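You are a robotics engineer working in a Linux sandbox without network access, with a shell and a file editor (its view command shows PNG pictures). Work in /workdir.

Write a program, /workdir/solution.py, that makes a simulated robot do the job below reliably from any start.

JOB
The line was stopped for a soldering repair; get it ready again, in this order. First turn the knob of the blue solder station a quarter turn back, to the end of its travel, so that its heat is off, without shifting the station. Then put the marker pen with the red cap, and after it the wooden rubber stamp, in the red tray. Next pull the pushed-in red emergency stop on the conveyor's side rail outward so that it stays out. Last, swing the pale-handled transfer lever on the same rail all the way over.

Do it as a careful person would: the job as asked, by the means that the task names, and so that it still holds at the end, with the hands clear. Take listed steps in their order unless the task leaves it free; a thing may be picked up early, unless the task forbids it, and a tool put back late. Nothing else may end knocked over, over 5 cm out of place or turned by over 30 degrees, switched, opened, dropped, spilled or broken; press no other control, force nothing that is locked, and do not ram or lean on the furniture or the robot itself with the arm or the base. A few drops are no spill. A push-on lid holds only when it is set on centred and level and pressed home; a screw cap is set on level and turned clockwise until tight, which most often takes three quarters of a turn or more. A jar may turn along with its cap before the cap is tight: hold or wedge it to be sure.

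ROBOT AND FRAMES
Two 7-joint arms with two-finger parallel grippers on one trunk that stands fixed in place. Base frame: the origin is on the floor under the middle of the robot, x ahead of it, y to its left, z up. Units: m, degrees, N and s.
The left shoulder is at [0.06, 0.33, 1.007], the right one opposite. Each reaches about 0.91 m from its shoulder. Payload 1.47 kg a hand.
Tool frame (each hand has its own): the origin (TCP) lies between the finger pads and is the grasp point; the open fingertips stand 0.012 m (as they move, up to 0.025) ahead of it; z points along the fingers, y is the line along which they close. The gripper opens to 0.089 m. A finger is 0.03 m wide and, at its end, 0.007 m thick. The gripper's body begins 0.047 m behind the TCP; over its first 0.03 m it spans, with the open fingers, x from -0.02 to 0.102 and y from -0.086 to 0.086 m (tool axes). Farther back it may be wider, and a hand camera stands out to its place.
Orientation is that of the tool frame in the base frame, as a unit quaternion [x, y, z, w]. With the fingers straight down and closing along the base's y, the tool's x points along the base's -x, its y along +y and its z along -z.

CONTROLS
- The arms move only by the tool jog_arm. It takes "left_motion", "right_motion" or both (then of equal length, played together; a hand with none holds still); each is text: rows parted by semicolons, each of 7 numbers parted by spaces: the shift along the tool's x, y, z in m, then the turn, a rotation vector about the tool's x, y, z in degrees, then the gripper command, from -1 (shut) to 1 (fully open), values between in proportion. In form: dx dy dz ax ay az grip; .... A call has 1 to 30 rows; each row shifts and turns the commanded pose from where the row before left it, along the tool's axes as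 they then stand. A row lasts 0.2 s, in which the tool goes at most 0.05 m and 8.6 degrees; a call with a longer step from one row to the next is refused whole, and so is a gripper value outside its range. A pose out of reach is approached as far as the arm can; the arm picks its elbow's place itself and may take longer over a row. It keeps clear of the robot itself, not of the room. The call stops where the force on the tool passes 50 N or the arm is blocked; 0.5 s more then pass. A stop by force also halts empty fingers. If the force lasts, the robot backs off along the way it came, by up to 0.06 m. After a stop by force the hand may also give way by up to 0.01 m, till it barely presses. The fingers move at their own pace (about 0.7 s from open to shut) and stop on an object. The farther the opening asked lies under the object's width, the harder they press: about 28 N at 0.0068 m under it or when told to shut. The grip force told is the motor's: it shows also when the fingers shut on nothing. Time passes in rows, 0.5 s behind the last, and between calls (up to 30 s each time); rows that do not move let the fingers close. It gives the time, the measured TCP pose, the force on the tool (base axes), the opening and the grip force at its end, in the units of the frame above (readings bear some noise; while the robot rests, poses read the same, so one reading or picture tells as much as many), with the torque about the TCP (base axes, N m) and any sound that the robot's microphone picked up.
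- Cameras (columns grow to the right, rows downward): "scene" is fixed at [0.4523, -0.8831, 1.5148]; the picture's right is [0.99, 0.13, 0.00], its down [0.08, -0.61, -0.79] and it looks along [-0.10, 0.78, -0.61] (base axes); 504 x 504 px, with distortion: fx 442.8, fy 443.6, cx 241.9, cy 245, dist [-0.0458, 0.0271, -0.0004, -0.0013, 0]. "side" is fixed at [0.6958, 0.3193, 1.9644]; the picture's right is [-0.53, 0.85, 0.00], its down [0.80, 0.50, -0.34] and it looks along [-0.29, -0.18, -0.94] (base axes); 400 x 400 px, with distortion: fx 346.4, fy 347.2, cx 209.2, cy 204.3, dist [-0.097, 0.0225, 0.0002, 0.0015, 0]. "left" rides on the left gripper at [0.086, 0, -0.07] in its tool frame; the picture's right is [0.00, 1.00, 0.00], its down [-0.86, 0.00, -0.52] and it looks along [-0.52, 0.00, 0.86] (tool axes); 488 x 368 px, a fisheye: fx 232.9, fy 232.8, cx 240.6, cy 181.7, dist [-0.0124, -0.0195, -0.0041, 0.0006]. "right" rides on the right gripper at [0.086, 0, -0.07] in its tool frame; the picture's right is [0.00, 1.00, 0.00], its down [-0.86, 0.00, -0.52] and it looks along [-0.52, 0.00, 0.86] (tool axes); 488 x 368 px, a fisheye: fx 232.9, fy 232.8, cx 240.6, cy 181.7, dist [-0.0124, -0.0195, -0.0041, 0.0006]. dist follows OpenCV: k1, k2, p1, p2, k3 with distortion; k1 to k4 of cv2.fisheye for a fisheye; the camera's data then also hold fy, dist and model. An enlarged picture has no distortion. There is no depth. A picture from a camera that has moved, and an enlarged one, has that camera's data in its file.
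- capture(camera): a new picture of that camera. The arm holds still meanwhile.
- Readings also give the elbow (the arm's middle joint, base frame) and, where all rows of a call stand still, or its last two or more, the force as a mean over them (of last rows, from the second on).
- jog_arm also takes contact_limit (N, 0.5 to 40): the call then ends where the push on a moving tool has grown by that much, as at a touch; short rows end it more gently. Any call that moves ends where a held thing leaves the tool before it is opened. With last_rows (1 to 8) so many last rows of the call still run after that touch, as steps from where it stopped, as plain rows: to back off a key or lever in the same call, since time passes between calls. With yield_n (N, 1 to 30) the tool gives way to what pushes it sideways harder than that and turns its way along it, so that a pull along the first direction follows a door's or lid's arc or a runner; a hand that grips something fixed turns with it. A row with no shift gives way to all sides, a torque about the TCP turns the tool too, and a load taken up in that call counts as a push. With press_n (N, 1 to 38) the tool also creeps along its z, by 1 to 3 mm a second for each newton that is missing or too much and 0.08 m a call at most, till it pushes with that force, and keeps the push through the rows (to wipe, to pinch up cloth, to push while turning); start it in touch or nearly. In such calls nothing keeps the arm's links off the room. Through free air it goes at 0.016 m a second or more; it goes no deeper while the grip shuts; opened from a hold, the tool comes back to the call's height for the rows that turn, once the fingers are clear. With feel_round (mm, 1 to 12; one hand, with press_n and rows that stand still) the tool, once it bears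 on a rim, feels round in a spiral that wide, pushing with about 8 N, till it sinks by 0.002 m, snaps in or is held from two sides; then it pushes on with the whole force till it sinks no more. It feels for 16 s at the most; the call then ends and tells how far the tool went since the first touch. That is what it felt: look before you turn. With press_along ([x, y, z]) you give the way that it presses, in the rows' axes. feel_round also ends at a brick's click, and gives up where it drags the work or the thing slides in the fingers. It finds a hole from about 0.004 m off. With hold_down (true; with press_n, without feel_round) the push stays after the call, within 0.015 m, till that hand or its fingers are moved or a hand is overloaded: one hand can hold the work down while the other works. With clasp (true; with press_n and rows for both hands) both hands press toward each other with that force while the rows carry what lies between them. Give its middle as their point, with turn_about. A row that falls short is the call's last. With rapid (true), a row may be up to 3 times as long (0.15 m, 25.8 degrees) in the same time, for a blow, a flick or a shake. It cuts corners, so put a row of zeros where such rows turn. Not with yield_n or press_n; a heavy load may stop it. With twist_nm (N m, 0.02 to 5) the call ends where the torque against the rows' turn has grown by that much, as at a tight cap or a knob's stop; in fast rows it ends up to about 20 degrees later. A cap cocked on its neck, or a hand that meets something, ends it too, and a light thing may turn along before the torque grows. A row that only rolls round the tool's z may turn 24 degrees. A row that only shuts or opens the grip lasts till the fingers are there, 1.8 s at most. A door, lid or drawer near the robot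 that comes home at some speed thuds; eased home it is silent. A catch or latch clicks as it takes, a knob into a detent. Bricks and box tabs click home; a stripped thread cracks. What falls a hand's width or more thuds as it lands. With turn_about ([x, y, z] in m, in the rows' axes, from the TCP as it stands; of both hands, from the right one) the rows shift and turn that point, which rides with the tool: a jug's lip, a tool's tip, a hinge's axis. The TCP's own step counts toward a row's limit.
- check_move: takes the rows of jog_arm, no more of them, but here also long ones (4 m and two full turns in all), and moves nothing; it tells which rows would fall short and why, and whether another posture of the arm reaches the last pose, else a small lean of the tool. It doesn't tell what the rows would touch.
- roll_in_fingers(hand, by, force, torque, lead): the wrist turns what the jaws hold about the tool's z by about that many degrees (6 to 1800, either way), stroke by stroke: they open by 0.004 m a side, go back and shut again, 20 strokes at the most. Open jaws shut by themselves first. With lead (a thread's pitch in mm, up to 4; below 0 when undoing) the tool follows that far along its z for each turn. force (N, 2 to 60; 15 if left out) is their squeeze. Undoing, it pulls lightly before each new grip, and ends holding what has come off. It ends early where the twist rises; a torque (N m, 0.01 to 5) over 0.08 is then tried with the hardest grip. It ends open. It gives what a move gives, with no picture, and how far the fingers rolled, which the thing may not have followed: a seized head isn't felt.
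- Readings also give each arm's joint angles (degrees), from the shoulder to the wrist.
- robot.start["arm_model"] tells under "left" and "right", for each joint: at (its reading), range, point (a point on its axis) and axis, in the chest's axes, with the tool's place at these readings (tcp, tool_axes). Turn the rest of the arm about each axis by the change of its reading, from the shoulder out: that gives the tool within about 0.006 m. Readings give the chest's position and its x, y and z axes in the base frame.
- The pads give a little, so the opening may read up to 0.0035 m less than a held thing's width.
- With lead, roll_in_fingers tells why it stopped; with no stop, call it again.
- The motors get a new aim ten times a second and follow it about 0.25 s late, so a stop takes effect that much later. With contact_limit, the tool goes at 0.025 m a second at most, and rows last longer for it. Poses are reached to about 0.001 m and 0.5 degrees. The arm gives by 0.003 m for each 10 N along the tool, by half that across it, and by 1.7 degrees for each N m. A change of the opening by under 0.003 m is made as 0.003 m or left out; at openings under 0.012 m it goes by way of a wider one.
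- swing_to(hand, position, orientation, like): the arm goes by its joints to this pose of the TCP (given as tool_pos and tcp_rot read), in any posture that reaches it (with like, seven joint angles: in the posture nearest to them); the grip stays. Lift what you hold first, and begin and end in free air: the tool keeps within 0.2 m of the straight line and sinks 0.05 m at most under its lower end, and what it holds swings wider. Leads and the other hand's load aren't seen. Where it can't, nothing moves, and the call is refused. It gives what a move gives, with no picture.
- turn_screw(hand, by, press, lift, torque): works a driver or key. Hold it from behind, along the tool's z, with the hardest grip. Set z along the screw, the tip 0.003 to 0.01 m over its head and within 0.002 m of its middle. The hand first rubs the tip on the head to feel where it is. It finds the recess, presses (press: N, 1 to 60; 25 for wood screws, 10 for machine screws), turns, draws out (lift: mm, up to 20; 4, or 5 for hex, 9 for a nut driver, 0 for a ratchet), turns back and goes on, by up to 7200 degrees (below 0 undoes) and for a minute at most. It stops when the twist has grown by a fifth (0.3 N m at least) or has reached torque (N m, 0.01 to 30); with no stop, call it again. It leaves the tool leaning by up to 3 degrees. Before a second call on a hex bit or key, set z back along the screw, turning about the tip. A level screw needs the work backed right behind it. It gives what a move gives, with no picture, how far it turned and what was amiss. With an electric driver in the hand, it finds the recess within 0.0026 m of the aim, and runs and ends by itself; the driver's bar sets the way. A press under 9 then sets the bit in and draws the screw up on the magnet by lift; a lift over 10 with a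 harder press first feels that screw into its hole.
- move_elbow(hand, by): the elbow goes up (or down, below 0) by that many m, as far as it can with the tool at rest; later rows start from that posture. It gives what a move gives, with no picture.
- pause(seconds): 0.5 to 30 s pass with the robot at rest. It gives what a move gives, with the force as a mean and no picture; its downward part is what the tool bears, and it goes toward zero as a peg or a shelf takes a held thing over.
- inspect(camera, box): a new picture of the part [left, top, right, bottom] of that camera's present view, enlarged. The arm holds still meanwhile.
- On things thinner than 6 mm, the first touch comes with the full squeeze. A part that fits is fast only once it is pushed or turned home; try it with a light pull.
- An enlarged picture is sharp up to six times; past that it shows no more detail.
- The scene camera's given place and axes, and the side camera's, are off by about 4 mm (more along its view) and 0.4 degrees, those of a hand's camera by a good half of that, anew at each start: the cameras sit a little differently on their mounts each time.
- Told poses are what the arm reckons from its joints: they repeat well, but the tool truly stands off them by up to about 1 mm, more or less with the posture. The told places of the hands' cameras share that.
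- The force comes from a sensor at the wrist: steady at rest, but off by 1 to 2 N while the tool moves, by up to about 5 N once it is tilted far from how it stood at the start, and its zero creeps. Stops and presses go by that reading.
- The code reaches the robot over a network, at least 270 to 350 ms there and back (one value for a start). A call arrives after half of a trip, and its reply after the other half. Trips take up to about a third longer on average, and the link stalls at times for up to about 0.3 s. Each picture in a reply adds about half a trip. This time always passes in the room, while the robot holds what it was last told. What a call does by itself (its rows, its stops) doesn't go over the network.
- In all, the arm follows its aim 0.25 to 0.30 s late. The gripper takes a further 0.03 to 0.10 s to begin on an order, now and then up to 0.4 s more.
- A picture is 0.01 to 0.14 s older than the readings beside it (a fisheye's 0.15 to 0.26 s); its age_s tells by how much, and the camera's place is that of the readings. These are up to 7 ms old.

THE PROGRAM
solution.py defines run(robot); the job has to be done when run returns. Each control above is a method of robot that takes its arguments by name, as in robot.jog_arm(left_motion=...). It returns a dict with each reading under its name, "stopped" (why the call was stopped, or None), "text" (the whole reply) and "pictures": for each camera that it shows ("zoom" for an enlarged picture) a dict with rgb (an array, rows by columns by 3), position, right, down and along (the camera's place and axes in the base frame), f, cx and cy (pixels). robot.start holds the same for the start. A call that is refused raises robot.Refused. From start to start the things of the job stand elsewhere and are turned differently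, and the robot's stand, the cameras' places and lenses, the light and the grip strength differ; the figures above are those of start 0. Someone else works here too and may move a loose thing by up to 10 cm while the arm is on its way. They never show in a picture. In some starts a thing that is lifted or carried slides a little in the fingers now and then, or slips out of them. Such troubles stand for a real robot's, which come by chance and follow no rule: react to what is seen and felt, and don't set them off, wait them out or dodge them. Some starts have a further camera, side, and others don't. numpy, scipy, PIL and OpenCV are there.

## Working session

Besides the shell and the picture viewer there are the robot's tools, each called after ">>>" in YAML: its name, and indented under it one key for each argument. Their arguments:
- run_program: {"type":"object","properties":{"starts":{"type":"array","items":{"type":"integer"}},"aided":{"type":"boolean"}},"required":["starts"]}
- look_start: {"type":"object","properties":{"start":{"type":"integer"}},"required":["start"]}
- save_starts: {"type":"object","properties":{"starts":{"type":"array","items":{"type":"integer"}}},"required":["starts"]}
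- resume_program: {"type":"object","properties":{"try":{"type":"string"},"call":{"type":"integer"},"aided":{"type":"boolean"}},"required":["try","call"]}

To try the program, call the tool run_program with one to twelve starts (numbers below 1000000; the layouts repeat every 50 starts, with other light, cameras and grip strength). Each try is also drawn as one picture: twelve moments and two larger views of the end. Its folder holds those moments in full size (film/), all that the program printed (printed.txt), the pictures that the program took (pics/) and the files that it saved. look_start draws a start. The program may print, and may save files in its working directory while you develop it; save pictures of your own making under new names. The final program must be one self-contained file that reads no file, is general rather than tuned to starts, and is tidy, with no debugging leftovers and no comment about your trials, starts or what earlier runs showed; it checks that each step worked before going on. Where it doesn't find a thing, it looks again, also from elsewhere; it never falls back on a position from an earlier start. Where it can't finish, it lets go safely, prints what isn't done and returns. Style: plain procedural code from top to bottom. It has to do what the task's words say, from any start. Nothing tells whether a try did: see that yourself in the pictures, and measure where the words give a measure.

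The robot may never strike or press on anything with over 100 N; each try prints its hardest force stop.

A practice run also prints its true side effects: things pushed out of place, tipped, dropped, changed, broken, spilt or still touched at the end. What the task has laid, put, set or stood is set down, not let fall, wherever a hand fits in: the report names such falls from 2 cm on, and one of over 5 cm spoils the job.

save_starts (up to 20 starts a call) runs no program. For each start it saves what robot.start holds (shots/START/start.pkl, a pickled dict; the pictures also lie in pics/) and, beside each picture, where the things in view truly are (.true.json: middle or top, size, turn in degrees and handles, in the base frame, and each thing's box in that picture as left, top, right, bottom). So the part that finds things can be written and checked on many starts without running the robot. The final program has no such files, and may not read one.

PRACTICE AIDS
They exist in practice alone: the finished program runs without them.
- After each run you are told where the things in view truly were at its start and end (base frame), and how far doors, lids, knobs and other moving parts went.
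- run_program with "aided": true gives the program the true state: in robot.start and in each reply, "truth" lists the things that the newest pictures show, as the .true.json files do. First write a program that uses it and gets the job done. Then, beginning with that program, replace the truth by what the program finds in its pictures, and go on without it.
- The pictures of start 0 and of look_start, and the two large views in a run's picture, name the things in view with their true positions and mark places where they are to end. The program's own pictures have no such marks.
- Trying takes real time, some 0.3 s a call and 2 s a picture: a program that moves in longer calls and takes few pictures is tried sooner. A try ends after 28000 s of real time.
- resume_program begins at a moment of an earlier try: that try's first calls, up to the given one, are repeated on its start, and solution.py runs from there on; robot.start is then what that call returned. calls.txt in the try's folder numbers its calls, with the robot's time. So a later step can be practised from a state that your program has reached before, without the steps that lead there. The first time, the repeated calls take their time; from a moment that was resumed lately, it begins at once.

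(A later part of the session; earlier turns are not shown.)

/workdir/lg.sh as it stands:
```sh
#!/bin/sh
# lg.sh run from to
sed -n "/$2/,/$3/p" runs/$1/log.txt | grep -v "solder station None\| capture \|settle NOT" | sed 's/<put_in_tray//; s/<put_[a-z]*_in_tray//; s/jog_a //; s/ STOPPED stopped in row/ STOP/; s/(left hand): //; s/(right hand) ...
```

```bash
cd /workdir && cat src/f_tasks.py
```

```text
# ---------------------------------------------------------------- the heat knob

def knob_hand(foot, roll, back=0.0):
    """Tool pose that holds the knob from above, rolled clockwise about the knob's axis."""
    rolled = (foot[0], foot[1] @ turn(X, roll))
    return backed(chain(rolled, (np.array([-0.025, 0, 0.0143]), facing(180, -15))), back)


def knob_view(rig, foot, roll):
    reach(rig, "left", knob_hand(foot, roll, 0.05))
    return look(rig, "left", enlarged=True)


def study_knob(rig):
    """The knob's foot and its angle from off, measured in two close views."""
    for _ in range(4):
        foot = raised(rig.things["solder station"], KNOB_HEIGHT)
        swing(rig, "left", knob_hand(foot, 0, 0.17), KNOB_POSTURE)
        find(rig, "left", "solder station")
        foot = raised(rig.things["solder station"], KNOB_HEIGHT)
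        if length(knob_hand(foot, 0, 0.17)[0] - rig.aim["left"][0]) > 0.03:
            continue
        pictures = [knob_view(rig, foot, roll) for roll in (-22, 22)]
        foot = fit_knob(pictures, foot)
        angles = [pointer_angle(picture, foot) for picture in pictures] if foot else [None]
        if None not in angles and abs(angles[0] - angles[1]) < 8:
            return foot, np.mean(angles)
    raise RuntimeError("the knob can't be made out")


def turn_knob(rig, foot, amount):
    """Turns the knob anticlockwise in strokes, and ends with the fingers open round it."""
    strokes = int(np.ceil(amount / 48))
    half = amount / strokes / 2
    stroke = [knob_hand(foot, half * (1 - 2 * share)) for share in eased(2 * half / 6)]
    rig.opening["left"] = KNOB_WIDTH + 0.011
    reach(rig, "left", knob_hand(foot, half, 0.04))
    ready = go(rig, "left", knob_hand(foot, half), 0.006, contact_limit=4)
    for number in range(strokes):
        if not ready or (number and not follow(rig, "left", [*stroke[-2::-1], knob_hand(foot, half)])):
            return
        set_fingers(rig, "left", KNOB_WIDTH - 0.0055)
        ready = holds(rig, "left", KNOB_WIDTH) and follow(rig, "left", stroke)
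        set_fingers(rig, "left", KNOB_WIDTH + 0.01)


def switch_heat_off(rig):
    find(rig, "left", "solder station")
    for _ in range(3):
        foot, angle = study_knob(rig)
        set_bench(rig, foot[0][2] - KNOB_HEIGHT)
        if angle > KNOB_OFF:
            turn_knob(rig, foot, angle + 3)
            reach(rig, "left", backed(rig.aim["left"], 0.05))
            picture = look(rig, "left", enlarged=True)
            foot = fit_knob([picture], foot)
            angle = pointer_angle(picture, foot) if foot else None
        rig.opening["left"] = OPEN
        if angle is not None and angle <= KNOB_OFF:
            return
    raise RuntimeError("the knob doesn't go to its end")


# ---------------------------------------------------------------- the marker and the stamp

def make_room(rig, name):
    """Slides the tray, once and not far, away from a thing that lies too close to it for the fingers."""
    options = [] if rig.nudged else nudges(rig, name)
    require(options, f"the hand has no way to bring the {name} into the tray")
    _, first, last = min(options, key=lambda option: option[0])
    rig.opening["left"] = 0
    if travel(rig, raised(first, 0.03)) and go(rig, "left", first, 0.006, contact_limit=4):
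        rig.nudged = True
        go(rig, "left", last, 0.005, contact_limit=10)
        go(rig, "left", (rig.aim["left"][0] + 0.25 * (first[0] - last[0]), last[1]))


def close_in(rig, tool, width):
    """Brings the open fingers round a thing, by touch where they come near the surface; tells whether they are."""
    surface, advance = surface_under(rig, tool[0]), fingertip(width) - fingertip(rig.opening["left"])
    by_touch = outward(tool, finger_points(width))[:, 2].min() < surface + 0.004
    start, goal = backed(tool, 0.04), raised(tool, -0.005 - advance)
    path = glide(rig.aim["left"], start, 0.008) + glide(start, tool, 0.006)
    touched = not follow(rig, "left", path + (glide(tool, goal, 0.002) if by_touch else []), contact_limit=4)
    if rig.aim["left"][0][2] > tool[0][2] + 0.007:
        return False
    if by_touch:
        set_bench(rig, rig.bench + outward(rig.aim["left"], finger_points(rig.opening["left"]))[:, 2].min() - surface)
    return not (touched or by_touch) or go(rig, "left", raised(rig.aim["left"], advance + 0.002))


def pick(rig, name):
    """Closes the left hand on a thing, looking again from over it and from close by; tells whether it holds it."""
    choice = plan(rig, name, grips(rig, name))
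    if choice:
        rig.opening["left"] = choice[0].opening
        travel(rig, backed(chain(rig.things[name], choice[0].pose), 0.13))
        find(rig, "left", name)
        choice = plan(rig, name, grips(rig, name))
    if not choice:
        if not lies_in_tray(rig, name):
            make_room(rig, name)
        return False
    grip = choice[0]
    rig.opening["left"] = grip.opening
    if not travel(rig, backed(chain(rig.things[name], grip.pose), 0.05)):
        return False
    pose = confirm([look(rig, "left")], name, rig.things[name])
    if pose is None:
        return False
    rig.things[name], tool = pose, chain(pose, grip.pose)
    if close_in(rig, tool, grip.width):
        set_fingers(rig, "left", 0)
        if holds(rig, "left", grip.width):
            held = relative(rig.things[name], rig.aim["left"])
            rig.load = SimpleNamespace(name=name, pose=held, width=grip.width, cost=0)
            return True
        set_fingers(rig, "left", grip.opening)
    rig.misses.append(tool)
    return False


def lower(rig, tool):
    """Lowers the load till it rests; gives how much higher that is than the tool pose has it."""
    if go(rig, "left", raised(tool, 0.008), 0.006, contact_limit=3):
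        fingers = outward(tool, finger_points(rig.load.width + RELEASE))
        room = fingers[:, 2].min() - surface_under(rig, tool[0])
        go(rig, "left", raised(tool, -min(0.025, room)), 0.002, contact_limit=3)
    return rig.aim["left"][0][2] - tool[0][2]


def let_go(rig):
    rig.things[rig.load.name] = chain(rig.aim["left"], relative(rig.load.pose, (np.zeros(3), LEVEL)))
    set_fingers(rig, "left", rig.load.width + RELEASE)
    rig.load = None


def put_back(rig):
    """Sets the load down where it was taken from."""
    tool = chain(rig.things[rig.load.name], rig.load.pose)
    if travel(rig, raised(tool, 0.04)):
        lower(rig, tool)


def deliver(rig, name):
    """Carries the load to the tray and lowers it there, unless it slips out; one that finds no place is put back.
    A touch that comes early is taken for the floor only after another look."""
    for attempt, allowance in enumerate((0.012, 0.03, 0.038)):
        choice = plan(rig, name, [rig.load])
        if not choice:
            break
        tool = choice[1]
        arrived = travel(rig, raised(tool, TRAY_RIM + 0.016))
        if not holds(rig, "left", rig.load.width):
            return
        if not arrived:
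            unwind(rig)
            continue
        tray = confirm([look(rig, "left")], "tray", rig.things["tray"], least_share=0.3)
        if tray:
            tool, rig.things["tray"] = chain(tray, relative(rig.things["tray"], tool)), tray
        if ((tray or attempt) and lower(rig, tool) < allowance) or not holds(rig, "left", rig.load.width):
            return
        withdraw(rig, "left", 0.17)
        find(rig, "left", "tray")
    put_back(rig)


def put_in_tray(rig, name):
    """Takes a thing to the tray until it is seen inside, or leaning there where the hand can't set it right."""
    for _ in range(12):
        if pick(rig, name):
            deliver(rig, name)
            let_go(rig)
            withdraw(rig, "left", 0.15)
        else:
            unwind(rig)
        find(rig, "left", name)
        wholly_inside = in_tray(rig, outward(rig.things[name], KINDS[name].points)).all()
        if wholly_inside or (lies_in_tray(rig, name) and not plan(rig, name, grips(rig, name))):
            return
    require(lies_in_tray(rig, name), f"the {name} doesn't stay in the hand or in the tray")


def put_marker_in_tray(rig):
    swing(rig, "left", vantage(rig, "left", 0))
    survey(rig, "left", look(rig, "left"))
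    for name in ON_BENCH:
        if name not in rig.things:
            find(rig, "left", name)
    put_in_tray(rig, "marker")


def put_stamp_in_tray(rig):
    put_in_tray(rig, "stamp")
    swing(rig, "left", vantage(rig, "left", 2))


# ---------------------------------------------------------------- the emergency stop and the lever

def rail_of(rig):
    """Direction of the rail from the stop toward the bench."""
    along = rig.things["emergency stop"][1][:, 0]
    return along * np.sign(along[1])


def measure(rig, name, standoff, vantages):
    """Fixes a control's place by a far view and one from its standoff, where the hand stays; gives that view."""
    rig.opening["right"] = OPEN
    for number in vantages:
        swing(rig, "right", vantage(rig, "right", number))
        far = find(rig, "right", name)
        if go(rig, "right", standoff(rig)):
            near = look(rig, "right")
            pose = confirm([far, near], name, rig.things[name], (0.003, 0.003, 0.004, 2))
            if pose:
                rig.things[name] = pose
                return near
        del rig.things[name]
    raise RuntimeError(f"the {name} can't be made out")


def stop_hand(rig, depth):
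    """Tool pose, leaning away from the lever, with the fingertips that deep under the top of the stop's cap."""
    rotation = facing(bearing(-rail_of(rig)), -25)
    lowest = (finger_points(STOP_WIDTH) @ rotation[2]).min()
    return rig.things["emergency stop"][0] - (depth + lowest) * Z, rotation


def stop_standoff(rig):
    return backed(stop_hand(rig, 0.015), 0.06)


def stop_height(rig, picture):
    pose = confirm([picture], "emergency stop", rig.things["emergency stop"], (0, 0, 0.004, 0))
    require(pose, "the emergency stop can't be made out")
    return pose[0][2]


def pull_stop(rig):
    pushed_in, out = stop_height(rig, measure(rig, "emergency stop", stop_standoff, (0, 2, 3))), 0.0
    standoff, rig.opening["right"] = rig.aim["right"], STOP_WIDTH + 0.021
    for depth in (0.015, 0.012, 0.018, 0.009):
        tool = stop_hand(rig, depth - out)
        reach(rig, "right", backed(tool, 0.04))
        if go(rig, "right", tool, 0.006, contact_limit=4):
            set_fingers(rig, "right", 0)
            if holds(rig, "right", STOP_WIDTH):
                go(rig, "right", raised(rig.aim["right"], STOP_TRAVEL + 0.003 - out), 0.003, contact_limit=15)
            set_fingers(rig, "right", STOP_WIDTH + 0.021)
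        reach(rig, "right", standoff)
        out = stop_height(rig, look(rig, "right")) - pushed_in
        if out > STOP_TRAVEL - 0.003:
            return
    raise RuntimeError("the stop doesn't stay out")


def lever_at(rig, angle):
    """Pose of the lever when it is swung by an angle along the rail, away from the stop."""
    return rig.things["lever"][0], turn(np.cross(Z, rail_of(rig)), angle)


def lever_hand(rig, angle, lean=LEVER_THROW / 2):
    """Tool pose that holds the end of the lever, which swivels between the fingers."""
    return outward(lever_at(rig, angle), LEVER_GRIP * Z), facing(bearing(-rail_of(rig)), lean)


def lever_arc(rig, first, last, step):
    return [lever_hand(rig, first + share * (last - first)) for share in eased(abs(last - first) / step)]


def lever_standoff(rig):
    return backed(lever_hand(rig, 0, 0), 0.09)


def lever_angle(rig, picture):
    """How far over the picture shows the lever."""
    views = views_of([picture], "lever", lever_at(rig, LEVER_THROW / 2))
    angle = max(range(-4, LEVER_THROW + 8), key=lambda angle: gain(views, LEVER, lever_at(rig, angle)))
    require(likeness(views, LEVER[:2], lever_at(rig, angle)) > LIKE_ENOUGH, "the lever can't be made out")
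    return angle


def swing_lever(rig):
    measure(rig, "lever", lever_standoff, (1, 0, 3))
    rig.opening["right"], angle = LEVER_WIDTH + 0.03, 0
    for _ in range(3):
        reach(rig, "right", backed(lever_hand(rig, angle), 0.045))
        if go(rig, "right", lever_hand(rig, angle), 0.006, contact_limit=4):
            set_fingers(rig, "right", 0)
            if holds(rig, "right", LEVER_WIDTH):
                near = max(angle, LEVER_THROW - 5)
                if follow(rig, "right", lever_arc(rig, angle, near, 4)):
                    follow(rig, "right", lever_arc(rig, near, LEVER_THROW + 4, 1), contact_limit=7)
            set_fingers(rig, "right", LEVER_WIDTH + 0.03)
        withdraw(rig, "right", 0.17)
        angle = lever_angle(rig, look(rig, "right"))
        if angle >= LEVER_THROW - 2:
            withdraw(rig, "right", 0.22)
            return
        reach(rig, "right", backed(lever_hand(rig, angle), 0.09))
    raise RuntimeError("the lever doesn't stay over")


# ---------------------------------------------------------------- the job

def set_up(robot):
    """Reads the start: the hands and their cameras."""
    rig = SimpleNamespace(robot=robot, readings=dict(robot.start), aim={}, opening={}, cameras={}, things={},
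                          bench=BENCH_GUESS, load=None, misses=[], nudged=False)
    for hand in SHOULDERS:
        rig.aim[hand], rig.opening[hand] = pose_of(rig, hand), OPEN
        picture = robot.start["pictures"].get(hand) or robot.capture(camera=hand)["pictures"][hand]
        rig.cameras[hand] = calibrate(picture, rig.aim[hand])
    return rig


def stand_down(rig):
    """Sets down what is held, opens the hands and draws them clear."""
    if rig.load:
        put_back(rig)
    for hand in SHOULDERS:
        set_fingers(rig, hand, min(OPEN, rig.readings[hand + "_gripper_width"] + 0.015))
        withdraw(rig, hand, 0.2)


def run(robot):
    steps = [("turn the heat off", switch_heat_off), ("put the marker in the tray", put_marker_in_tray),
             ("put the stamp in the tray", put_stamp_in_tray), ("pull the emergency stop out", pull_stop),
             ("swing the lever over", swing_lever)]
    rig = set_up(robot)
    try:
        swing(rig, "right", vantage(rig, "right", 2))
        while steps:
            steps[0][1](rig)
            print("Done:", steps.pop(0)[0])
    except (RuntimeError, robot.Refused) as trouble:
        print(f"Stopped: {trouble}. Not done:", "; ".join(title for title, _ in steps))
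        try:
            stand_down(rig)
        except (RuntimeError, robot.Refused) as hindrance:
            print(f"The hands could not be drawn clear: {hindrance}")
```

```bash
cd /workdir && cat src/c_find.py
```

```text
def patches(view, colour, smallest, largest):
    """Middles of the patches of a colour whose area is within bounds, the largest first."""
    mask = cv2.morphologyEx((view.evidence[colour] > 0).astype(np.uint8), cv2.MORPH_OPEN, np.ones((2, 2)))
    _, _, stats, middles = cv2.connectedComponentsWithStats(mask)
    areas = stats[:, cv2.CC_STAT_AREA] * view.step ** 2
    offsets = (middles[:, ::-1] - view.size / 2) * view.step
    return [view.centre + [*offsets[index], 0] for index in np.argsort(-areas)
            if index > 0 and smallest < areas[index] < largest][:5]


def in_tray(rig, points):
    """For each point, whether it is within the tray's walls."""
    return np.all(np.abs(inward(rig.things["tray"], points)[..., :2]) < TRAY_INSIDE + 0.005, axis=-1)


def lies_in_tray(rig, name):
    points = KINDS[name].points
    return in_tray(rig, outward(rig.things[name], (points.min(axis=0) + points.max(axis=0)) / 2))


def surface_under(rig, point):
    return rig.bench + (TRAY_FLOOR if "tray" in rig.things and in_tray(rig, point) else 0)


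def set_bench(rig, height):
    """Takes a measured height for the bench and for what stands on it."""
    rig.things = {name: raised(pose, height - rig.bench) for name, pose in rig.things.items()}
    rig.bench = height


def through_wall(rig, name, pose):
    """Whether a thing to be carried would, at that pose, stick through the tray's wall."""
    if name not in HANDLES or "tray" not in rig.things:
        return False
    inside = in_tray(rig, outward(pose, KINDS[name].points))
    return inside.any() and not inside.all()


def spot(picture, name, rig, expected, half_width):
    """Pose of the named thing in a square round the expected one, or None if the picture doesn't show it."""
    thing = KINDS[name]

    def merit(pose):
        odds = 1 + 0.025 * np.trace(pose[1].T @ expected[1]) - 0.3 * through_wall(rig, name, pose)
        return odds * gain(views, thing.parts, pose)

    height = rig.bench + thing.rests[0][1] + thing.telltales[0][1][2]
    wide = plan_view(picture, np.array([*expected[0][:2], height]), half_width, int(half_width / 0.0015))
    best, best_score = None, 0.0
    for colour, middle, smallest, largest in thing.telltales:
        for point in patches(wide, colour, smallest, largest):
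            views = [plan_view(picture, point, thing.size)]
            surface = surface_under(rig, point) if name in HANDLES else rig.bench
            fits = []
            for rest, lift in thing.rests:
                ray = point - picture["position"]
                anchor = point + ray * (surface + lift + rest[2] @ middle - point[2]) / ray[2]
                rotations = [turn(Z, yaw) @ rest for yaw in thing.yaws]
                guesses = [(anchor - rotation @ middle, rotation) for rotation in rotations]
                fits += [refine(views, thing.parts, guess, (0.008, 0.008, 0, 8))
                         for guess in sorted(guesses, key=merit)[-3:]]
            for pose in fits:
                mark = likeness(views, thing.parts, pose)
                score = merit(pose) * (mark * sharpness(views[0], thing.parts, pose)) ** 2
                if mark > LIKE_ENOUGH and score > best_score:
                    best, best_score = pose, score
    return best


def views_of(pictures, name, pose):
    thing = KINDS[name]
    return [plan_view(picture, outward(pose, np.array(thing.telltales[0][1])), thing.size) for picture in pictures]


def confirm(pictures, name, pose, steps=(0.003, 0.003, 0, 2), least_share=0.5):
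    """The thing's pose refined from where it is believed to be, or None if it isn't seen there."""
    views, parts = views_of(pictures, name, pose), KINDS[name].parts
    fit = refine(views, parts, pose, steps)
    stayed = length(fit[0] - pose[0]) < 0.02 and length(turn_between(pose[1], fit[1])) < 20
    return fit if stayed and likeness(views, parts, fit, least_share) > LIKE_ENOUGH else None


def finger_contrast(picture, brightness, tool, offset):
    """How sharply the open fingertips' edges show where a camera this far off its place would see them."""
    shares = np.linspace(0.1, 0.9, 10)[:, None]
    total = 0.0
    for side in (-1, 1):
        corners = np.array([[0.015, 0.0524, -0.0044], [0.015, 0.0524, 0.0116], [0.015, 0.0448, 0.0116],
                            [-0.015, 0.0448, 0.0116], [-0.015, 0.0448, -0.0164]]) * [1, side, 1]
        edges = np.array([first + shares * (second - first) for first, second in zip(corners, corners[1:])])
        pixels = np.stack(project(picture, outward(tool, edges - offset)), axis=-1)
        along = np.gradient(pixels, axis=1)
        across = 1.2 * side * along[..., ::-1] * [-1, 1] / np.linalg.norm(along, axis=2, keepdims=True)
        outer, inner = (cv2.remap(brightness, (pixels + sign * across).astype(np.float32), None,
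                                  cv2.INTER_LINEAR) for sign in (1, -1))
        total += float(np.mean(outer - inner))
    return total


def calibrate(picture, tool):
    """A hand camera's true offset on its mount, from the open fingertips, and its white, from the gripper."""
    rgb = picture["rgb"].astype(np.float32)
    brightness = cv2.GaussianBlur(rgb.max(axis=2), (0, 0), 0.8)
    grid = np.linspace(-0.006, 0.006, 9)
    first = max(block(grid, grid, grid), key=lambda offset: finger_contrast(picture, brightness, tool, offset))
    offset = climb(lambda offset: finger_contrast(picture, brightness, tool, offset), first, [0.001] * 3)
    middle = rgb.shape[1] // 2
    white = np.median(rgb[-18:-2, middle - 50:middle + 50], axis=(0, 1))
    return SimpleNamespace(offset=offset, white=white / white.max(), middle=(picture["cx"], picture["cy"]))


def prepare(picture, tool, camera, opening):
    """Corrects the camera's place, balances the colours and masks out the gripper."""
    rgb = np.minimum(cv2.GaussianBlur(picture["rgb"].astype(np.float32), (0, 0), 0.6) / camera.white, 255)
    bright = rgb.max(axis=2)
    picture = {**picture, "position": picture["position"] + tool[1] @ camera.offset,
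               "balanced": (rgb / np.percentile(bright[bright > 8], 70)).astype(np.float32)}
    hidden = np.zeros(bright.shape, np.uint8)
    if picture.get("model") == "fisheye":
        hidden[bright < 8] = hidden[int(picture["cy"] + 0.58 * picture["f"]):] = 1
        for piece, side in product(finger_pieces(opening), (-1, 1)):
            corners = np.array([(x, side * y, z) for x in (-0.015, 0.015) for y, z in piece])
            pixels = np.round(np.stack(project(picture, outward(tool, corners)), axis=-1)).astype(np.int32)
            cv2.fillConvexPoly(hidden, cv2.convexHull(pixels), 1)
    return {**picture, "free": 1 - cv2.dilate(hidden, np.ones((5, 5), np.uint8)).astype(np.float32)}


def knob_contrast(picture, blue, foot, gap):
    """How much darker the inside of the knob's outline is than the outside, gap pixels to either side."""
    hull = cv2.convexHull(np.stack(project(picture, outward(foot, KNOB)), axis=-1).astype(np.float32))[:, 0]
    edges = np.roll(hull, -1, axis=0) - hull
    sizes = np.linalg.norm(edges, axis=1) + 1e-6
    across = gap * edges[:, ::-1] * [1, -1] / sizes[:, None]
    outer, inner = (cv2.remap(blue, (hull + edges / 2 + sign * across)[None].astype(np.float32), None,
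                              cv2.INTER_LINEAR)[0] for sign in (1, -1))
    return float(np.average(np.clip(outer - inner, -0.5, 0.5), weights=sizes))


def fit_knob(pictures, foot):
    """Pose of the knob's foot from enlarged pictures, or None if they don't show it near that guess."""
    blues = [np.log(picture["balanced"][..., 2] + 0.02) for picture in pictures]

    def score(place, gap):
        return np.mean([knob_contrast(picture, blue, (place, foot[1]), gap)
                        for picture, blue in zip(pictures, blues)])

    grid = np.linspace(-0.006, 0.006, 7)
    place = max(foot[0] + block(grid, grid, grid), key=lambda trial: score(trial, 9))
    for gap in (6, 2.5):
        place = climb(lambda trial: score(trial, gap), place, [gap * 0.0002] * 3)
    return (place, foot[1]) if score(place, 2.5) > 0.25 else None


def pointer_angle(picture, foot):
    """Clockwise angle of the knob's white line from straight up, from -10 on, or None if it doesn't show."""
    offsets = np.linspace(-0.012, 0.012, 121)
    face = block([-KNOB_LENGTH], offsets, offsets).reshape(121, 121, 3)
    pixels = np.stack(project(picture, outward(foot, face)), axis=-1).astype(np.float32)
    bright = cv2.remap(picture["balanced"].min(axis=2), pixels, None, cv2.INTER_LINEAR)
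    inside = np.hypot(face[..., 1], face[..., 2]) < 0.012
    dark, light = np.percentile(bright[inside], (50, 99.3))
    count, labels = cv2.connectedComponents((inside & (bright > (dark + light) / 2)).astype(np.uint8))
    for line in sorted((face[labels == number, 1:] for number in range(1, count)), key=len, reverse=True):
        if len(line) < 100 or light < 1.8 * dark:
            break
        middle = line.mean(axis=0)
        spreads, directions = np.linalg.eigh(np.cov(line.T))
        along = directions[:, 1] * np.sign(directions[:, 1] @ middle)
        if along @ middle > max(0.004, 0.9 * length(middle)) and spreads[1] > 4 * spreads[0]:
            return float(np.degrees(np.arctan2(-along[0], along[1])) + 10) % 360 - 10
    return None
```

```bash
cd /workdir && cat src/a_head.py src/d_plan.py
```

```text
"""Gets the line ready: heat off, marker and stamp into the tray, stop pulled out, lever swung over.

Things are found in the hand cameras' pictures by fitting their outlines to colour. The left hand
works on the bench, the right hand on the conveyor's rail. Lengths are in m, angles in degrees;
a pose is a pair (position, rotation matrix).
"""
from itertools import product
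from types import SimpleNamespace

import cv2
import numpy as np
from scipy.spatial.transform import Rotation

X, Y, Z = LEVEL = np.eye(3)
OPEN, RELEASE = 0.089, 0.013
BENCH_GUESS = 0.765
SWING_HEIGHT = 0.3
LIKE_ENOUGH = 0.55
SHOULDERS = {"left": np.array([0.06, 0.33, 1.007]), "right": np.array([0.06, -0.33, 1.007])}
# The middle and half-width of the square in which each hand looks for its work.
FIELDS = {"left": (np.array([0.56, 0.33, 0]), 0.47), "right": (np.array([0.31, -0.33, 0]), 0.35)}
# Where each hand looks from: the arm's bearing and reach, the camera's heading and the tool's pitch.
VANTAGES = {"left": [(-15, 0.48, -15, 30), (-40, 0.5, -40, 15), (15, 0.55, 15, 15), (-15, 0.42, -15, 0),
                     (-10, 0.68, -10, 25)],
            "right": [(0, 0.29, -90, 10), (22, 0.33, -90, 0), (-35, 0.33, -90, 0), (0, 0.36, 0, 0)]}
# With the elbow inward the left wrist has room to roll both ways at the knob.
KNOB_POSTURE = [59, 66, -137, 131, 55, 103, 94]


# ---------------------------------------------------------------- geometry

def turn(axis, degrees):
    """Rotation matrix about a unit axis."""
    x, y, z = axis
    cross = np.array([[0.0, -z, y], [z, 0.0, -x], [-y, x, 0.0]])
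    angle = np.radians(degrees)
    return LEVEL + np.sin(angle) * cross + (1 - np.cos(angle)) * cross @ cross


def turn_between(first, second):
    """Rotation vector (degrees, base axes) from one orientation to another."""
    return Rotation.from_matrix(second @ first.T).as_rotvec(degrees=True)


def facing(heading, pitch=0):
    """Tool orientation with the camera toward heading and the fingers down, tipped that way by pitch."""
    return turn(Z, heading) @ turn(Y, -pitch) @ turn(X, 180)


def wrap(degrees):
    return (degrees + 180) % 360 - 180


def bearing(vector):
    return np.degrees(np.arctan2(vector[..., 1], vector[..., 0]))


def length(vector):
    return np.sqrt(np.sum(vector * vector, axis=-1))


def outward(pose, points):
    """Points of a pose's own frame in the base frame."""
    return pose[0] + points @ pose[1].T


def inward(pose, points):
    """Base-frame points in a pose's own frame."""
    return (points - pose[0]) @ pose[1]


def chain(frame, pose):
    """A pose that is given in a frame's own axes, in the base frame."""
    return frame[0] + frame[1] @ pose[0], frame[1] @ pose[1]


def relative(frame, pose):
    """A base-frame pose in a frame's own axes."""
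    return inward(frame, pose[0]), frame[1].T @ pose[1]


def backed(pose, distance):
    """A tool pose drawn back along the fingers."""
    return pose[0] - distance * pose[1][..., 2], pose[1]


def raised(pose, height):
    return pose[0] + np.multiply.outer(height, Z), pose[1]


def block(xs, ys, zs):
    return np.array(list(product(xs, ys, zs)), float)


def lathe(axis, profile):
    """Rings round the x or z axis; the profile lists (place along the axis, radius)."""
    angles = np.linspace(0, 2 * np.pi, 20, endpoint=False)
    ring = np.outer(np.cos(angles), Y) + np.outer(np.sin(angles), np.cross(axis, Y))
    return np.vstack([along * axis + radius * ring for along, radius in profile])


# ---------------------------------------------------------------- the things, as convex coloured parts
# A part is (colour, points); one that need not show also gives the side from which it can be seen.

# Origin on the bench under the knob's foot, x pointing into the front panel.
STATION = [("blue", block((0.002, 0.14), (-0.148, -0.0685), (0, 0.03))),
           ("yellow", block((0.009, 0.0675), (-0.142, -0.0825), (0.03, 0.034))),
           ("blue", block((0.0015, 0.1425), (-0.056, 0.056), (0.002, 0.084)))]
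IRON_HOLDER = block((0.035, 0.125), (-0.153, -0.09), (0, 0.135))
# Origin at the knob's foot.
KNOB_HEIGHT, KNOB_LENGTH, KNOB_WIDTH, KNOB_OFF = 0.028, 0.018, 0.0255, 2.5
KNOB = lathe(X, [(-0.0166, 0.0112), (-0.0158, 0.012), (-0.0015, 0.0126)])
# Origin in the middle of the underside, x along the long side.
TRAY_INSIDE, TRAY_FLOOR, TRAY_RIM, TRAY_NUDGE = np.array([0.096, 0.066]), 0.004, 0.05, 0.033
TRAY = [("red", np.vstack([block((-0.1005, 0.1005), (-0.0708, 0.0708), (0, TRAY_RIM)),
                           block((-0.1045, 0.1045), (-0.0755, 0.0755), (0.041, 0.045))]))]
TRAY_WALLS = [wall * [side, side, 1] for side in (-1, 1)
              for wall in (block((TRAY_INSIDE[0], 0.105), (-0.076, 0.076), (0, TRAY_RIM)),
                           block((-0.105, 0.105), (TRAY_INSIDE[1], 0.076), (0, TRAY_RIM)))]
# Origin in the middle, x toward the cap.
MARKER = [("red", lathe(X, [(-0.0675, 0.008), (-0.06, 0.008)])),
          ("red", lathe(X, [(0.021, 0.009), (0.064, 0.009), (0.0675, 0.006)])),
          ("white", lathe(X, [(along, 0.0082) for along in (-0.06, -0.04, -0.02, 0, 0.019)]))]
# Origin in the middle of the rubber, x along the block, z up the handle.
STAMP = [("wood", block(np.linspace(-0.0302, 0.0302, 7), (-0.015, 0, 0.015), (0.003, 0.02))),
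         ("wood", lathe(Z, [(0.02, 0.0076), (0.04, 0.0076)])),
         ("wood", lathe(Z, [(0.039, 0.0076), (0.054, 0.0155), (0.066, 0.0155), (0.076, 0.008)])),
         ("label", block((-0.0235, 0.0235), (-0.0153,), (0.008, 0.018)), -Y),
         ("rubber", block((-0.0285, 0.0285), (-0.0138, 0.0138), (0.003, 0)), -Z)]
# Origin in the middle of the cap's top, x along the rail.
STOP_TRAVEL, STOP_WIDTH = 0.012, 0.054
STOP = [("glossy red", np.vstack([block((-0.044, 0.044), (-0.022, 0.022), (0,)),
                                  block((-0.043, 0.043), (-0.0275, 0.0275), (-0.005, -0.0185))])),
        ("glossy red", block((-0.0525, -0.047), (-0.0205, 0.0205), (-0.006, -0.0475))),
        ("glossy red", block((0.047, 0.0525), (-0.0205, 0.0205), (-0.006, -0.0475)))]
# Origin on the pivot, z up the lever.
LEVER_THROW, LEVER_GRIP, LEVER_WIDTH = 50, 0.168, 0.029
LEVER = [("pale blue", lathe(Z, [(0.088, 0.0125), (0.168, 0.0125)])),
         ("grey", lathe(Z, [(0.168, 0.0145), (0.186, 0.0145)]), Z),
         ("glossy blue", lathe(Z, [(0.186, 0.014)]))]


def fingertip(opening):
    """How far ahead of the TCP the fingertips stand."""
    return np.sqrt(0.055 ** 2 - (opening / 2 - 0.009) ** 2) - 0.03


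def finger_pieces(opening):
    """Corners (y, z) of a finger's pad and of its linkage, in the tool frame."""
    half, tip = opening / 2, fingertip(opening)
    return ([(half, tip), (half + 0.007, tip), (half + 0.012, tip - 0.02), (half + 0.012, tip - 0.045),
             (half, tip - 0.04)],
            [(half + 0.004, tip - 0.04), (half + 0.018, tip - 0.04), (0.054 + 0.5 * half, -0.058), (half, -0.058)])


def kind(parts, size, rests, telltales, solids=None, yaws=range(0, 360, 15)):
    """What is known of a thing: its parts, the half-width of a view that holds it, its ways of resting
    (orientation, origin's height over the bench), its tell-tale patches (colour, middle, area range),
    the boxes that the hand must keep clear of, and the turns about the vertical to try."""
    outlines = [part[1] for part in parts]
    return SimpleNamespace(parts=parts, size=size, rests=rests, telltales=telltales, yaws=yaws,
                           points=np.vstack(outlines),
                           lows=np.array([points.min(axis=0) for points in solids or outlines]),
                           highs=np.array([points.max(axis=0) for points in solids or outlines]))


KINDS = {
    "solder station": kind(STATION, 0.26, [(LEVEL, 0)], [("yellow", (0.038, -0.112, 0.033), 0.0008, 0.007)],
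                           solids=[STATION[0][1], STATION[2][1], IRON_HOLDER, KNOB + KNOB_HEIGHT * Z]),
    "tray": kind(TRAY, 0.2, [(LEVEL, 0)], [("red", (0, 0, 0.035), 0.006, 0.09)], solids=TRAY_WALLS,
                 yaws=range(0, 180, 15)),
    "marker": kind(MARKER, 0.13, [(LEVEL, 0.009)],
                   [("red", (0.044, 0, 0), 0.0003, 0.0025), ("white", (-0.02, 0, 0), 0.0005, 0.003)]),
    "stamp": kind(STAMP, 0.1, [(LEVEL, 0), (turn(X, 90), 0.0155), (turn(X, -90), 0.0155),
                               (turn(Y, 104), 0.03), (turn(Y, -104), 0.03)],
                  [("wood", (0, 0, along), 0.0007, 0.009) for along in (0.032, 0.044, 0.056)]),
    "emergency stop": kind(STOP, 0.11, [(LEVEL, 0.02)], [("red", (0, 0, -0.01), 0.002, 0.016)],
                           yaws=range(0, 180, 15)),
    "lever": kind(LEVER, 0.13, [(LEVEL, -0.065)], [("pale blue", (0, 0, 0.14), 0.0004, 0.012)], yaws=[0]),
}
ON_BENCH = ("solder station", "tray", "marker", "stamp")
# Where the things to be carried can be taken: (cost, point, line along which the fingers close, width).
HANDLES = {
    "marker": [(abs(along) / 0.015, along * X, Y, 0.017) for along in (0, 0.02, -0.02, 0.045, -0.045)],
    "stamp": [*[(0, 0.059 * Z, turn(Z, yaw) @ X, 0.031) for yaw in range(0, 180, 30)],
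              (2, 0.011 * Z, X, 0.061), (2, 0.011 * Z, Y, 0.031), (2.5, 0.038 * Z, Z, 0.077),
              (3, 0.01 * Z + 0.026 * X, Z, 0.019), (3, 0.01 * Z - 0.026 * X, Z, 0.019)],
}


# ---------------------------------------------------------------- planning the left hand's work

def wrist_of(hand, tool):
    """Where an arm's wrist joint is for a tool pose: behind the hand, set off toward the shoulder."""
    behind, along = backed(tool, 0.246)[0], tool[1][..., 2]
    across = np.cross(along, np.cross(SHOULDERS[hand] - behind, along))
    return behind + 0.076 * across / length(across)[..., None]


def wound(hand, tool):
    """Bearing of the arm, and how far the hand is turned from having its camera on the far side."""
    arm = bearing(backed(tool, 0.246)[0] - SHOULDERS[hand])
    return arm, wrap(bearing(tool[1][..., 0]) - arm)


def strain(tool):
    """Cost of a tool pose, or of many: it grows as the left arm nears its full stretch, its fold or its
    wrist's stop."""
    span, twist = length(wrist_of("left", tool) - SHOULDERS["left"]), abs(wound("left", tool)[1])
    cost = np.maximum(0, span - 0.615) / 0.008 + np.maximum(0, 0.22 - span) / 0.03 + (twist / 130) ** 4
    return np.where((0.16 < span) & (span < 0.642) & (twist < 150) & (tool[1][..., 2, 2] < -0.6), cost, np.inf)


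def finger_points(opening):
    """Outline of the fingers and their knuckles in the tool frame."""
    half, tip = opening / 2, fingertip(opening)
    corners = np.array([(half, tip), (half + 0.007, tip), (half + 0.013, tip - 0.02), (half + 0.014, tip - 0.04),
                        (half + 0.018, tip - 0.048), (0.054 + 0.72 * half, -0.045), (0.056, -0.085)])
    outline = np.vstack([np.linspace(first, second, 2 + int(length(second - first) / 0.008))
                         for first, second in zip(corners, corners[1:])])
    return np.array([(x, side * y, z) for x in (-0.015, 0, 0.015) for side in (-1, 1) for y, z in outline])


HAND_BODY = np.vstack([block((-0.02, 0, 0.02), np.linspace(-0.05, 0.05, 9), (-0.043, -0.07)),
                       block((-0.038, 0, 0.038), (-0.05, 0, 0.05), (-0.1, -0.13, -0.16, -0.19)),
                       block((-0.056,), (-0.02, 0, 0.02), (-0.078, -0.1, -0.12)),
                       block((0.04, 0.06, 0.08, 0.092, 0.104), (-0.02, 0, 0.02), (-0.06,)),
                       block((0.116,), (-0.02, 0, 0.02), (-0.07, -0.085, -0.1))])


def arm_points(tool, fingers):
    """Points on the hand and on the underside of the forearm."""
    forearm = np.linspace(wrist_of("left", tool), SHOULDERS["left"], 12)[:6] - 0.06 * Z
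    return np.vstack([outward(tool, fingers), outward(tool, HAND_BODY), forearm])


def distances(points, name, pose):
    """How far each point is from a thing."""
    local = inward(pose, points)[:, None]
    gaps = np.maximum(np.maximum(KINDS[name].lows - local, local - KINDS[name].highs), 0)
    return np.sqrt((gaps * gaps).sum(axis=2).min(axis=1))


def clearance(rig, points, apart_from=None):
    """Least distance of the points from the things on the bench."""
    return min(distances(points, name, rig.things[name]).min() for name in ON_BENCH if name != apart_from)


def crowding(gap, wanted):
    """Cost of leaving a smaller gap than wanted."""
    return np.inf if gap < 0.003 else 4 * max(0, 1 - gap / wanted) ** 2


def way_in(tool, opening):
    """Points that the hand and forearm pass through on the last stretch to a pose, or on the first from it."""
    fingers = finger_points(opening)
    return np.vstack([arm_points(backed(tool, distance), fingers) for distance in (0, 0.025, 0.05)])


def wariness(rig, tool):
    """Cost of a grip that is like one that has already missed or met something on its way in."""
    return sum(max(0, 6 - length(tool[0] - miss[0]) / 0.005 - length(turn_between(miss[1], tool[1])) / 20)
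               for miss in rig.misses)


def grips(rig, name):
    """Ways of taking a thing where it lies, each with its cost, the tool's pose in the thing's frame,
    the thing's width there and the opening to come with."""
    pose, present, options = rig.things[name], wound("left", rig.aim["left"])[1], []
    for (cost, point, closing, width), side in product(HANDLES[name], (1, -1)):
        middle, closing = outward(pose, point), side * pose[1] @ closing
        if abs(closing[2]) > 0.3:
            continue
        upright = facing(bearing(closing) + 90) @ turn(X, -np.degrees(np.arcsin(closing[2])))
        for pitch in (0, 10, -10, 20, -20, 28, -28, 36):
            rotation = upright @ turn(Y, pitch)
            sunk = surface_under(rig, middle) + 0.0015 - middle[2] - (finger_points(width) @ rotation[2]).min()
            tool = backed((middle, rotation), max(0.005, sunk / -rotation[2, 2]))
            effort = (cost + max(strain(tool), strain(backed(tool, 0.13))) + max(pitch / 30, -pitch / 12)
                      + abs(wound("left", tool)[1] - present) / 150 + wariness(rig, tool))
            for opening, risk in ((min(OPEN, width + 0.024), 0), (width + 0.012, 3)) if effort < np.inf else ():
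                points = way_in(tool, opening)
                total = effort + risk + crowding(clearance(rig, points, name), 0.014)
                if total < np.inf and distances(points, name, pose).min() > 0.002:
                    options.append(SimpleNamespace(cost=total, pose=relative(pose, tool), width=width, opening=opening))
                    break
    return options


def leanings(name, rotation):
    """Turns in a thing's own axes with which it may be set down, since it settles by itself: (cost, turn).
    What lies may be rolled about its long axis, and a lying stamp may have its handle raised."""
    axis = X if name == "marker" else Z
    hinge = np.cross(axis, rotation[2])
    if length(hinge) < 0.5:
        return [(0, LEVEL)]
    rolls = [((roll / 22) ** 2, turn(axis, roll)) for roll in (0, 10, -10, 20, -20, 30, -30)]
    tilts = [(tilt / 60, turn(hinge / length(hinge), tilt)) for tilt in (15, 30, 45, 60, 75)]
    return rolls if name == "marker" else rolls + tilts


def berths(rig, name):
    """Places for a thing in the tray, on its floor or else on what lies there: costs, origins and orientations."""
    tray, pose, points = rig.things["tray"], rig.things[name], KINDS[name].points
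    square = bearing(tray[1][:, 0]) - bearing(pose[1][:, 0])
    floor = outward(tray, block(np.linspace(-0.06, 0.06, 13), np.linspace(-0.036, 0.036, 9), [0.01]))
    to_walls = distances(floor, "tray", tray)
    leans = [(cost, lean, (points @ pose[1][2]).min() - (points @ lean.T @ pose[1][2]).min())
             for cost, lean in leanings(name, pose[1])]
    options = []
    for yaw in (0, 20, 40, 140, 160, 180, 200, 220, 320, 340) if name == "marker" else range(0, 360, 30):
        rotation = turn(Z, square + yaw) @ pose[1]
        turned = points @ rotation.T
        anchor = np.array([*(turned.min(axis=0) + turned.max(axis=0))[:2] / 2, turned[:, 2].min() - TRAY_FLOOR])
        for place in block((-0.05, -0.03, -0.015, 0, 0.015, 0.03, 0.05), np.linspace(-0.036, 0.036, 7), (0, 0.022)):
            origin = outward(tray, place) - anchor
            if not in_tray(rig, origin + turned).all():
                continue
            cost = crowding(clearance(rig, origin + turned, name), 0.028) + (place[1] / 0.045) ** 4 + place[2] / 0.003
            if name == "marker":
                room = np.minimum(to_walls, distances(floor, name, (origin, rotation))).max()
                cost += crowding(room - 0.018, 0.034)
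            options += [(cost + extra, origin + rise * Z, rotation @ lean) for extra, lean, rise in leans]
    return [np.array(column) for column in zip(*options)]


def plan(rig, name, options):
    """The best of the grips on a thing, with the tool pose that sets it in the tray; None if there is none."""
    berth_costs, *places = berths(rig, name)
    best, least = None, np.inf
    for grip in sorted(options, key=lambda option: option.cost):
        tools, opening = chain(places, grip.pose), grip.width + RELEASE
        lowest = tools[0][:, 2] + (tools[1][:, 2] @ finger_points(opening).T).min(axis=1)
        drops = np.maximum(0, rig.bench + TRAY_FLOOR + 0.0005 - lowest)
        tools, taken = raised(tools, drops), wound("left", chain(rig.things[name], grip.pose))[1]
        costs = (grip.cost + berth_costs + strain(raised(tools, 0.09)) + np.where(drops < 0.018, drops / 0.008, np.inf)
                 + abs(wound("left", tools)[1] - taken) / 250)
        for index in np.argsort(costs):
            if costs[index] >= least:
                break
            tool = tools[0][index], tools[1][index]
            cost = costs[index] + crowding(clearance(rig, way_in(tool, opening), name), 0.014)
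            if cost < least:
                best, least = (grip, tool), cost
    return best


def nudges(rig, name):
    """Pushes on the tray's walls that make room for taking a thing: (cost, first tool pose, last tool pose)."""
    tray, options = rig.things["tray"], []
    for way, half in zip(np.array([X, -X, Y, -Y]) @ tray[1].T, np.repeat(TRAY_INSIDE, 2)):
        after = SimpleNamespace(**vars(rig))
        after.things = {**rig.things, "tray": (tray[0] + TRAY_NUDGE * way, tray[1])}
        if (clearance(after, outward(after.things["tray"], np.vstack(TRAY_WALLS)), "tray") < 0.003
                or not plan(after, name, grips(after, name))):
            continue
        for wall, pitch in product((half, -half - 0.009), (0, 20, 36)):
            rotation = facing(bearing(tray[0] - SHOULDERS["left"]), pitch)
            points = finger_points(0) @ rotation.T
            tips = points[points[:, 2] < points[:, 2].min() + 0.02]
            touch = tray[0] + wall * way + 0.033 * Z - tips[:, 2].min() * Z - [*tips.mean(axis=0)[:2], 0]
            touch -= way * ((tips - tips.mean(axis=0)) @ way).max()
            first, last = (touch - 0.012 * way, rotation), (touch + TRAY_NUDGE * way, rotation)
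            cost = (max(strain(raised(first, 0.06)), strain(raised(last, 0.06))) + pitch / 30 + (wall < 0)
                    + crowding(clearance(rig, way_in(first, 0)), 0.014)
                    + crowding(clearance(after, way_in(last, 0), "tray"), 0.014))
            options.append((cost, first, last))
    return [option for option in options if option[0] < np.inf]
```

```bash
cd /workdir && cat src/b_see.py; ./lg.sh 016_start115 "" "Done: turn" | cut -c1-200 | head -30; ls runs/016_start115/pics | head -30
```

```text
# ---------------------------------------------------------------- seeing

def project(picture, points):
    """Pixels of base-frame points in a hand camera's picture, fisheye or enlarged."""
    axes = np.array([picture["right"], picture["down"], picture["along"]])
    x, y, z = np.moveaxis((points - picture["position"]) @ axes.T, -1, 0)
    if picture.get("model") == "fisheye":
        radius = np.hypot(x, y) + 1e-9
        angle = np.arctan2(radius, z)
        scale = angle * np.polyval([*picture["dist"][::-1], 1], angle ** 2) / radius
    else:
        scale = 1 / np.maximum(z, 1e-6)
    return (picture["f"] * x * scale + picture["cx"],
            picture.get("fy", picture["f"]) * y * scale + picture["cy"])


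def ramp(value, edge, width):
    """From -1 well below the edge to 1 well above it."""
    return np.clip((value - edge) / width, -1, 1)


def colour_evidence(rgb):
    """For each colour, how far each pixel speaks for it (1) or against it (-1)."""
    logs = np.log(rgb + 0.02)
    warm, golden = logs[..., 0] - logs[..., 1], logs[..., 1] - logs[..., 2]
    tint, bright = warm + golden, rgb.max(axis=2)
    rules = {
        "red": [np.maximum(ramp(warm, 0.45, 0.15), ramp((warm - golden) * bright, 0.22, 0.08)),
                ramp(-golden, -0.35, 0.1)],
        "blue": [ramp(-tint, 0.1, 0.1), ramp(-golden, 0.05, 0.05)],
        "yellow": [ramp(golden, 0.5, 0.15), ramp(-warm, -0.35, 0.1)],
        "wood": [ramp(tint, 0.28, 0.06), ramp(golden, 0.16, 0.04), ramp(-golden, -0.5, 0.1),
                 ramp(-warm, -0.55, 0.1)],
        "white": [ramp(-golden, -0.06, 0.035), ramp(tint, -0.15, 0.05), ramp(-warm, -0.4, 0.15),
                  ramp(bright, 0.55, 0.15)],
        "pale blue": [ramp(-warm * bright, 0.035, 0.02), ramp(tint, -0.35, 0.08), ramp(bright, 0.48, 0.1)],
        "glare": [ramp(-tint, -0.015, 0.015), ramp(tint, -0.35, 0.08), ramp(bright, 1, 0.02)],
    }
    evidence = {name: np.min(terms, axis=0) for name, terms in rules.items()}
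    evidence["label"] = np.minimum(0, -evidence["wood"])
    evidence["rubber"] = np.minimum(0, evidence["red"])
    evidence["glossy red"] = np.maximum(evidence["red"], np.minimum(0, ramp(rgb.min(axis=2), 0.9, 0.1)))
    evidence["glossy blue"] = np.maximum(evidence["pale blue"], evidence["glare"])
    evidence["grey"] = np.maximum(0, evidence["pale blue"])
    return evidence


def plan_view(picture, centre, half_width, size=200):
    """The picture laid onto the level plane through centre, as edges and colour evidence; rows run along x."""
    step = 2 * half_width / size
    offsets = (np.arange(size) - (size - 1) / 2) * step
    columns, rows = project(picture, centre + offsets[:, None, None] * X + offsets[None, :, None] * Y)
    columns, rows = columns.astype(np.float32), rows.astype(np.float32)
    rgb = cv2.remap(picture["balanced"], columns, rows, cv2.INTER_LINEAR)
    known = cv2.remap(picture["free"], columns, rows, cv2.INTER_NEAREST)
    edges = cv2.morphologyEx(cv2.GaussianBlur(np.log(rgb + 0.05), (0, 0), 1), cv2.MORPH_GRADIENT, np.ones((5, 5)))
    return SimpleNamespace(eye=picture["position"], centre=centre, step=step, size=size, known=known,
                           edges=np.minimum(edges.max(axis=2), 0.35),
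                           evidence={name: value * known for name, value in colour_evidence(rgb).items()})


def paint(view, parts, pose):
    """Picture of a thing at a pose in a plan view: each pixel holds the number of its part, or 0."""
    labels = np.zeros((view.size, view.size), np.uint8)
    for number, (_, points, *side) in enumerate(parts, 1):
        if side and (inward(pose, view.eye) - points[0]) @ side[0] < 0:
            continue
        rays = outward(pose, points) - view.eye
        scale = (view.centre[2] - view.eye[2]) / np.minimum(rays[:, 2:], -0.005)
        spots = (view.eye + rays * scale - view.centre)[:, 1::-1] / view.step + (view.size - 1) / 2
        hull = cv2.convexHull(np.round(np.clip(spots, -2000, 2000) * 16).astype(np.int32))
        cv2.fillConvexPoly(labels, hull, number, shift=4)
    return labels


def gain(views, parts, pose):
    """Area of the right colour less area of the wrong colour under a thing's outline."""
    total = 0.0
    for view in views:
        labels = paint(view, parts, pose)
        for number, part in enumerate(parts, 1):
            total += float(view.evidence[part[0]][labels == number].sum()) * view.step ** 2
    return total


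def likeness(views, parts, pose, least_share=0.5):
    """How well a thing explains its poorest view: each colour fills its parts and ends at them."""
    colours, marks = [part[0] for part in parts if len(part) == 2], []
    for view in views:
        labels = paint(view, parts, pose)
        inside = (labels > 0).astype(np.uint8)
        near, far = (cv2.dilate(inside, np.ones((width, width), np.uint8)) for width in (7, 19))
        border = (far > near) & (view.known > 0)
        if view.known[inside > 0].sum() <= least_share * inside.sum() or not border.any():
            return -1.0
        for colour in set(colours):
            numbers = [number for number, part in enumerate(parts, 1) if part[0] == colour]
            area = np.isin(labels, numbers)
            shown = view.evidence[colour][area & (view.known > 0)]
            marks.append(float(np.mean(shown > 0)) if len(shown) > 0.6 * least_share * area.sum() else 0.0)
        marks.append(1 - float(np.mean(view.evidence[colours[-1]][border] > 0)))
    return min(marks)


def sharpness(view, parts, pose):
    """How strong an edge runs along a thing's outline."""
    inside = (paint(view, parts, pose) > 0).astype(np.uint8)
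    outline = cv2.morphologyEx(inside, cv2.MORPH_GRADIENT, np.ones((2, 2))) * view.known
    return float((view.edges * outline).sum() / max(1, outline.sum()))


def climb(score, start, steps, rounds=5):
    """Pattern search for the values with the highest score; a step of 0 keeps that value."""
    best, steps = np.array(start, float), np.array(steps, float)
    top = score(best)
    for _ in range(rounds):
        for _ in range(25):
            before = best
            for move in np.diag(steps)[steps > 0]:
                for trial in (best + move, best - move):
                    value = score(trial)
                    if value > top:
                        best, top = trial, value
                        break
            if best is before:
                break
            onward = 2 * best - before
            value = score(onward)
            if value > top:
                best, top = onward, value
        steps /= 2
    return best


def refine(views, parts, pose, steps):
    """The pose nearby that fits the views best; steps are for x, y, z and the turn about the vertical."""
    pivot = outward(pose, np.vstack([part[1] for part in parts]).mean(axis=0))

    def moved(change):
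        rotation = turn(Z, change[3])
        return pivot + change[:3] + rotation @ (pose[0] - pivot), rotation @ pose[1]

    reluctance = np.array([1e-3, 1e-3, 1e-3, 1e-6])
    return moved(climb(lambda change: gain(views, parts, moved(change)) - reluctance @ np.abs(change),
                       np.zeros(4), steps))

000_left.json
000_left.png
000_right.json
000_right.png
000_scene.json
000_scene.png
000_side.json
000_side.png
002_left.json
002_left.png
007_left.json
007_left.png
009_zoom.json
009_zoom.png
012_zoom.json
012_zoom.png
026_zoom.json
026_zoom.png
030_left.json
030_left.png
033_left.json
033_left.png
035_left.json
035_left.png
042_left.json
042_left.png
048_left.json
048_left.pngsed: -e expression #1, char 0: no previous regular expression
```

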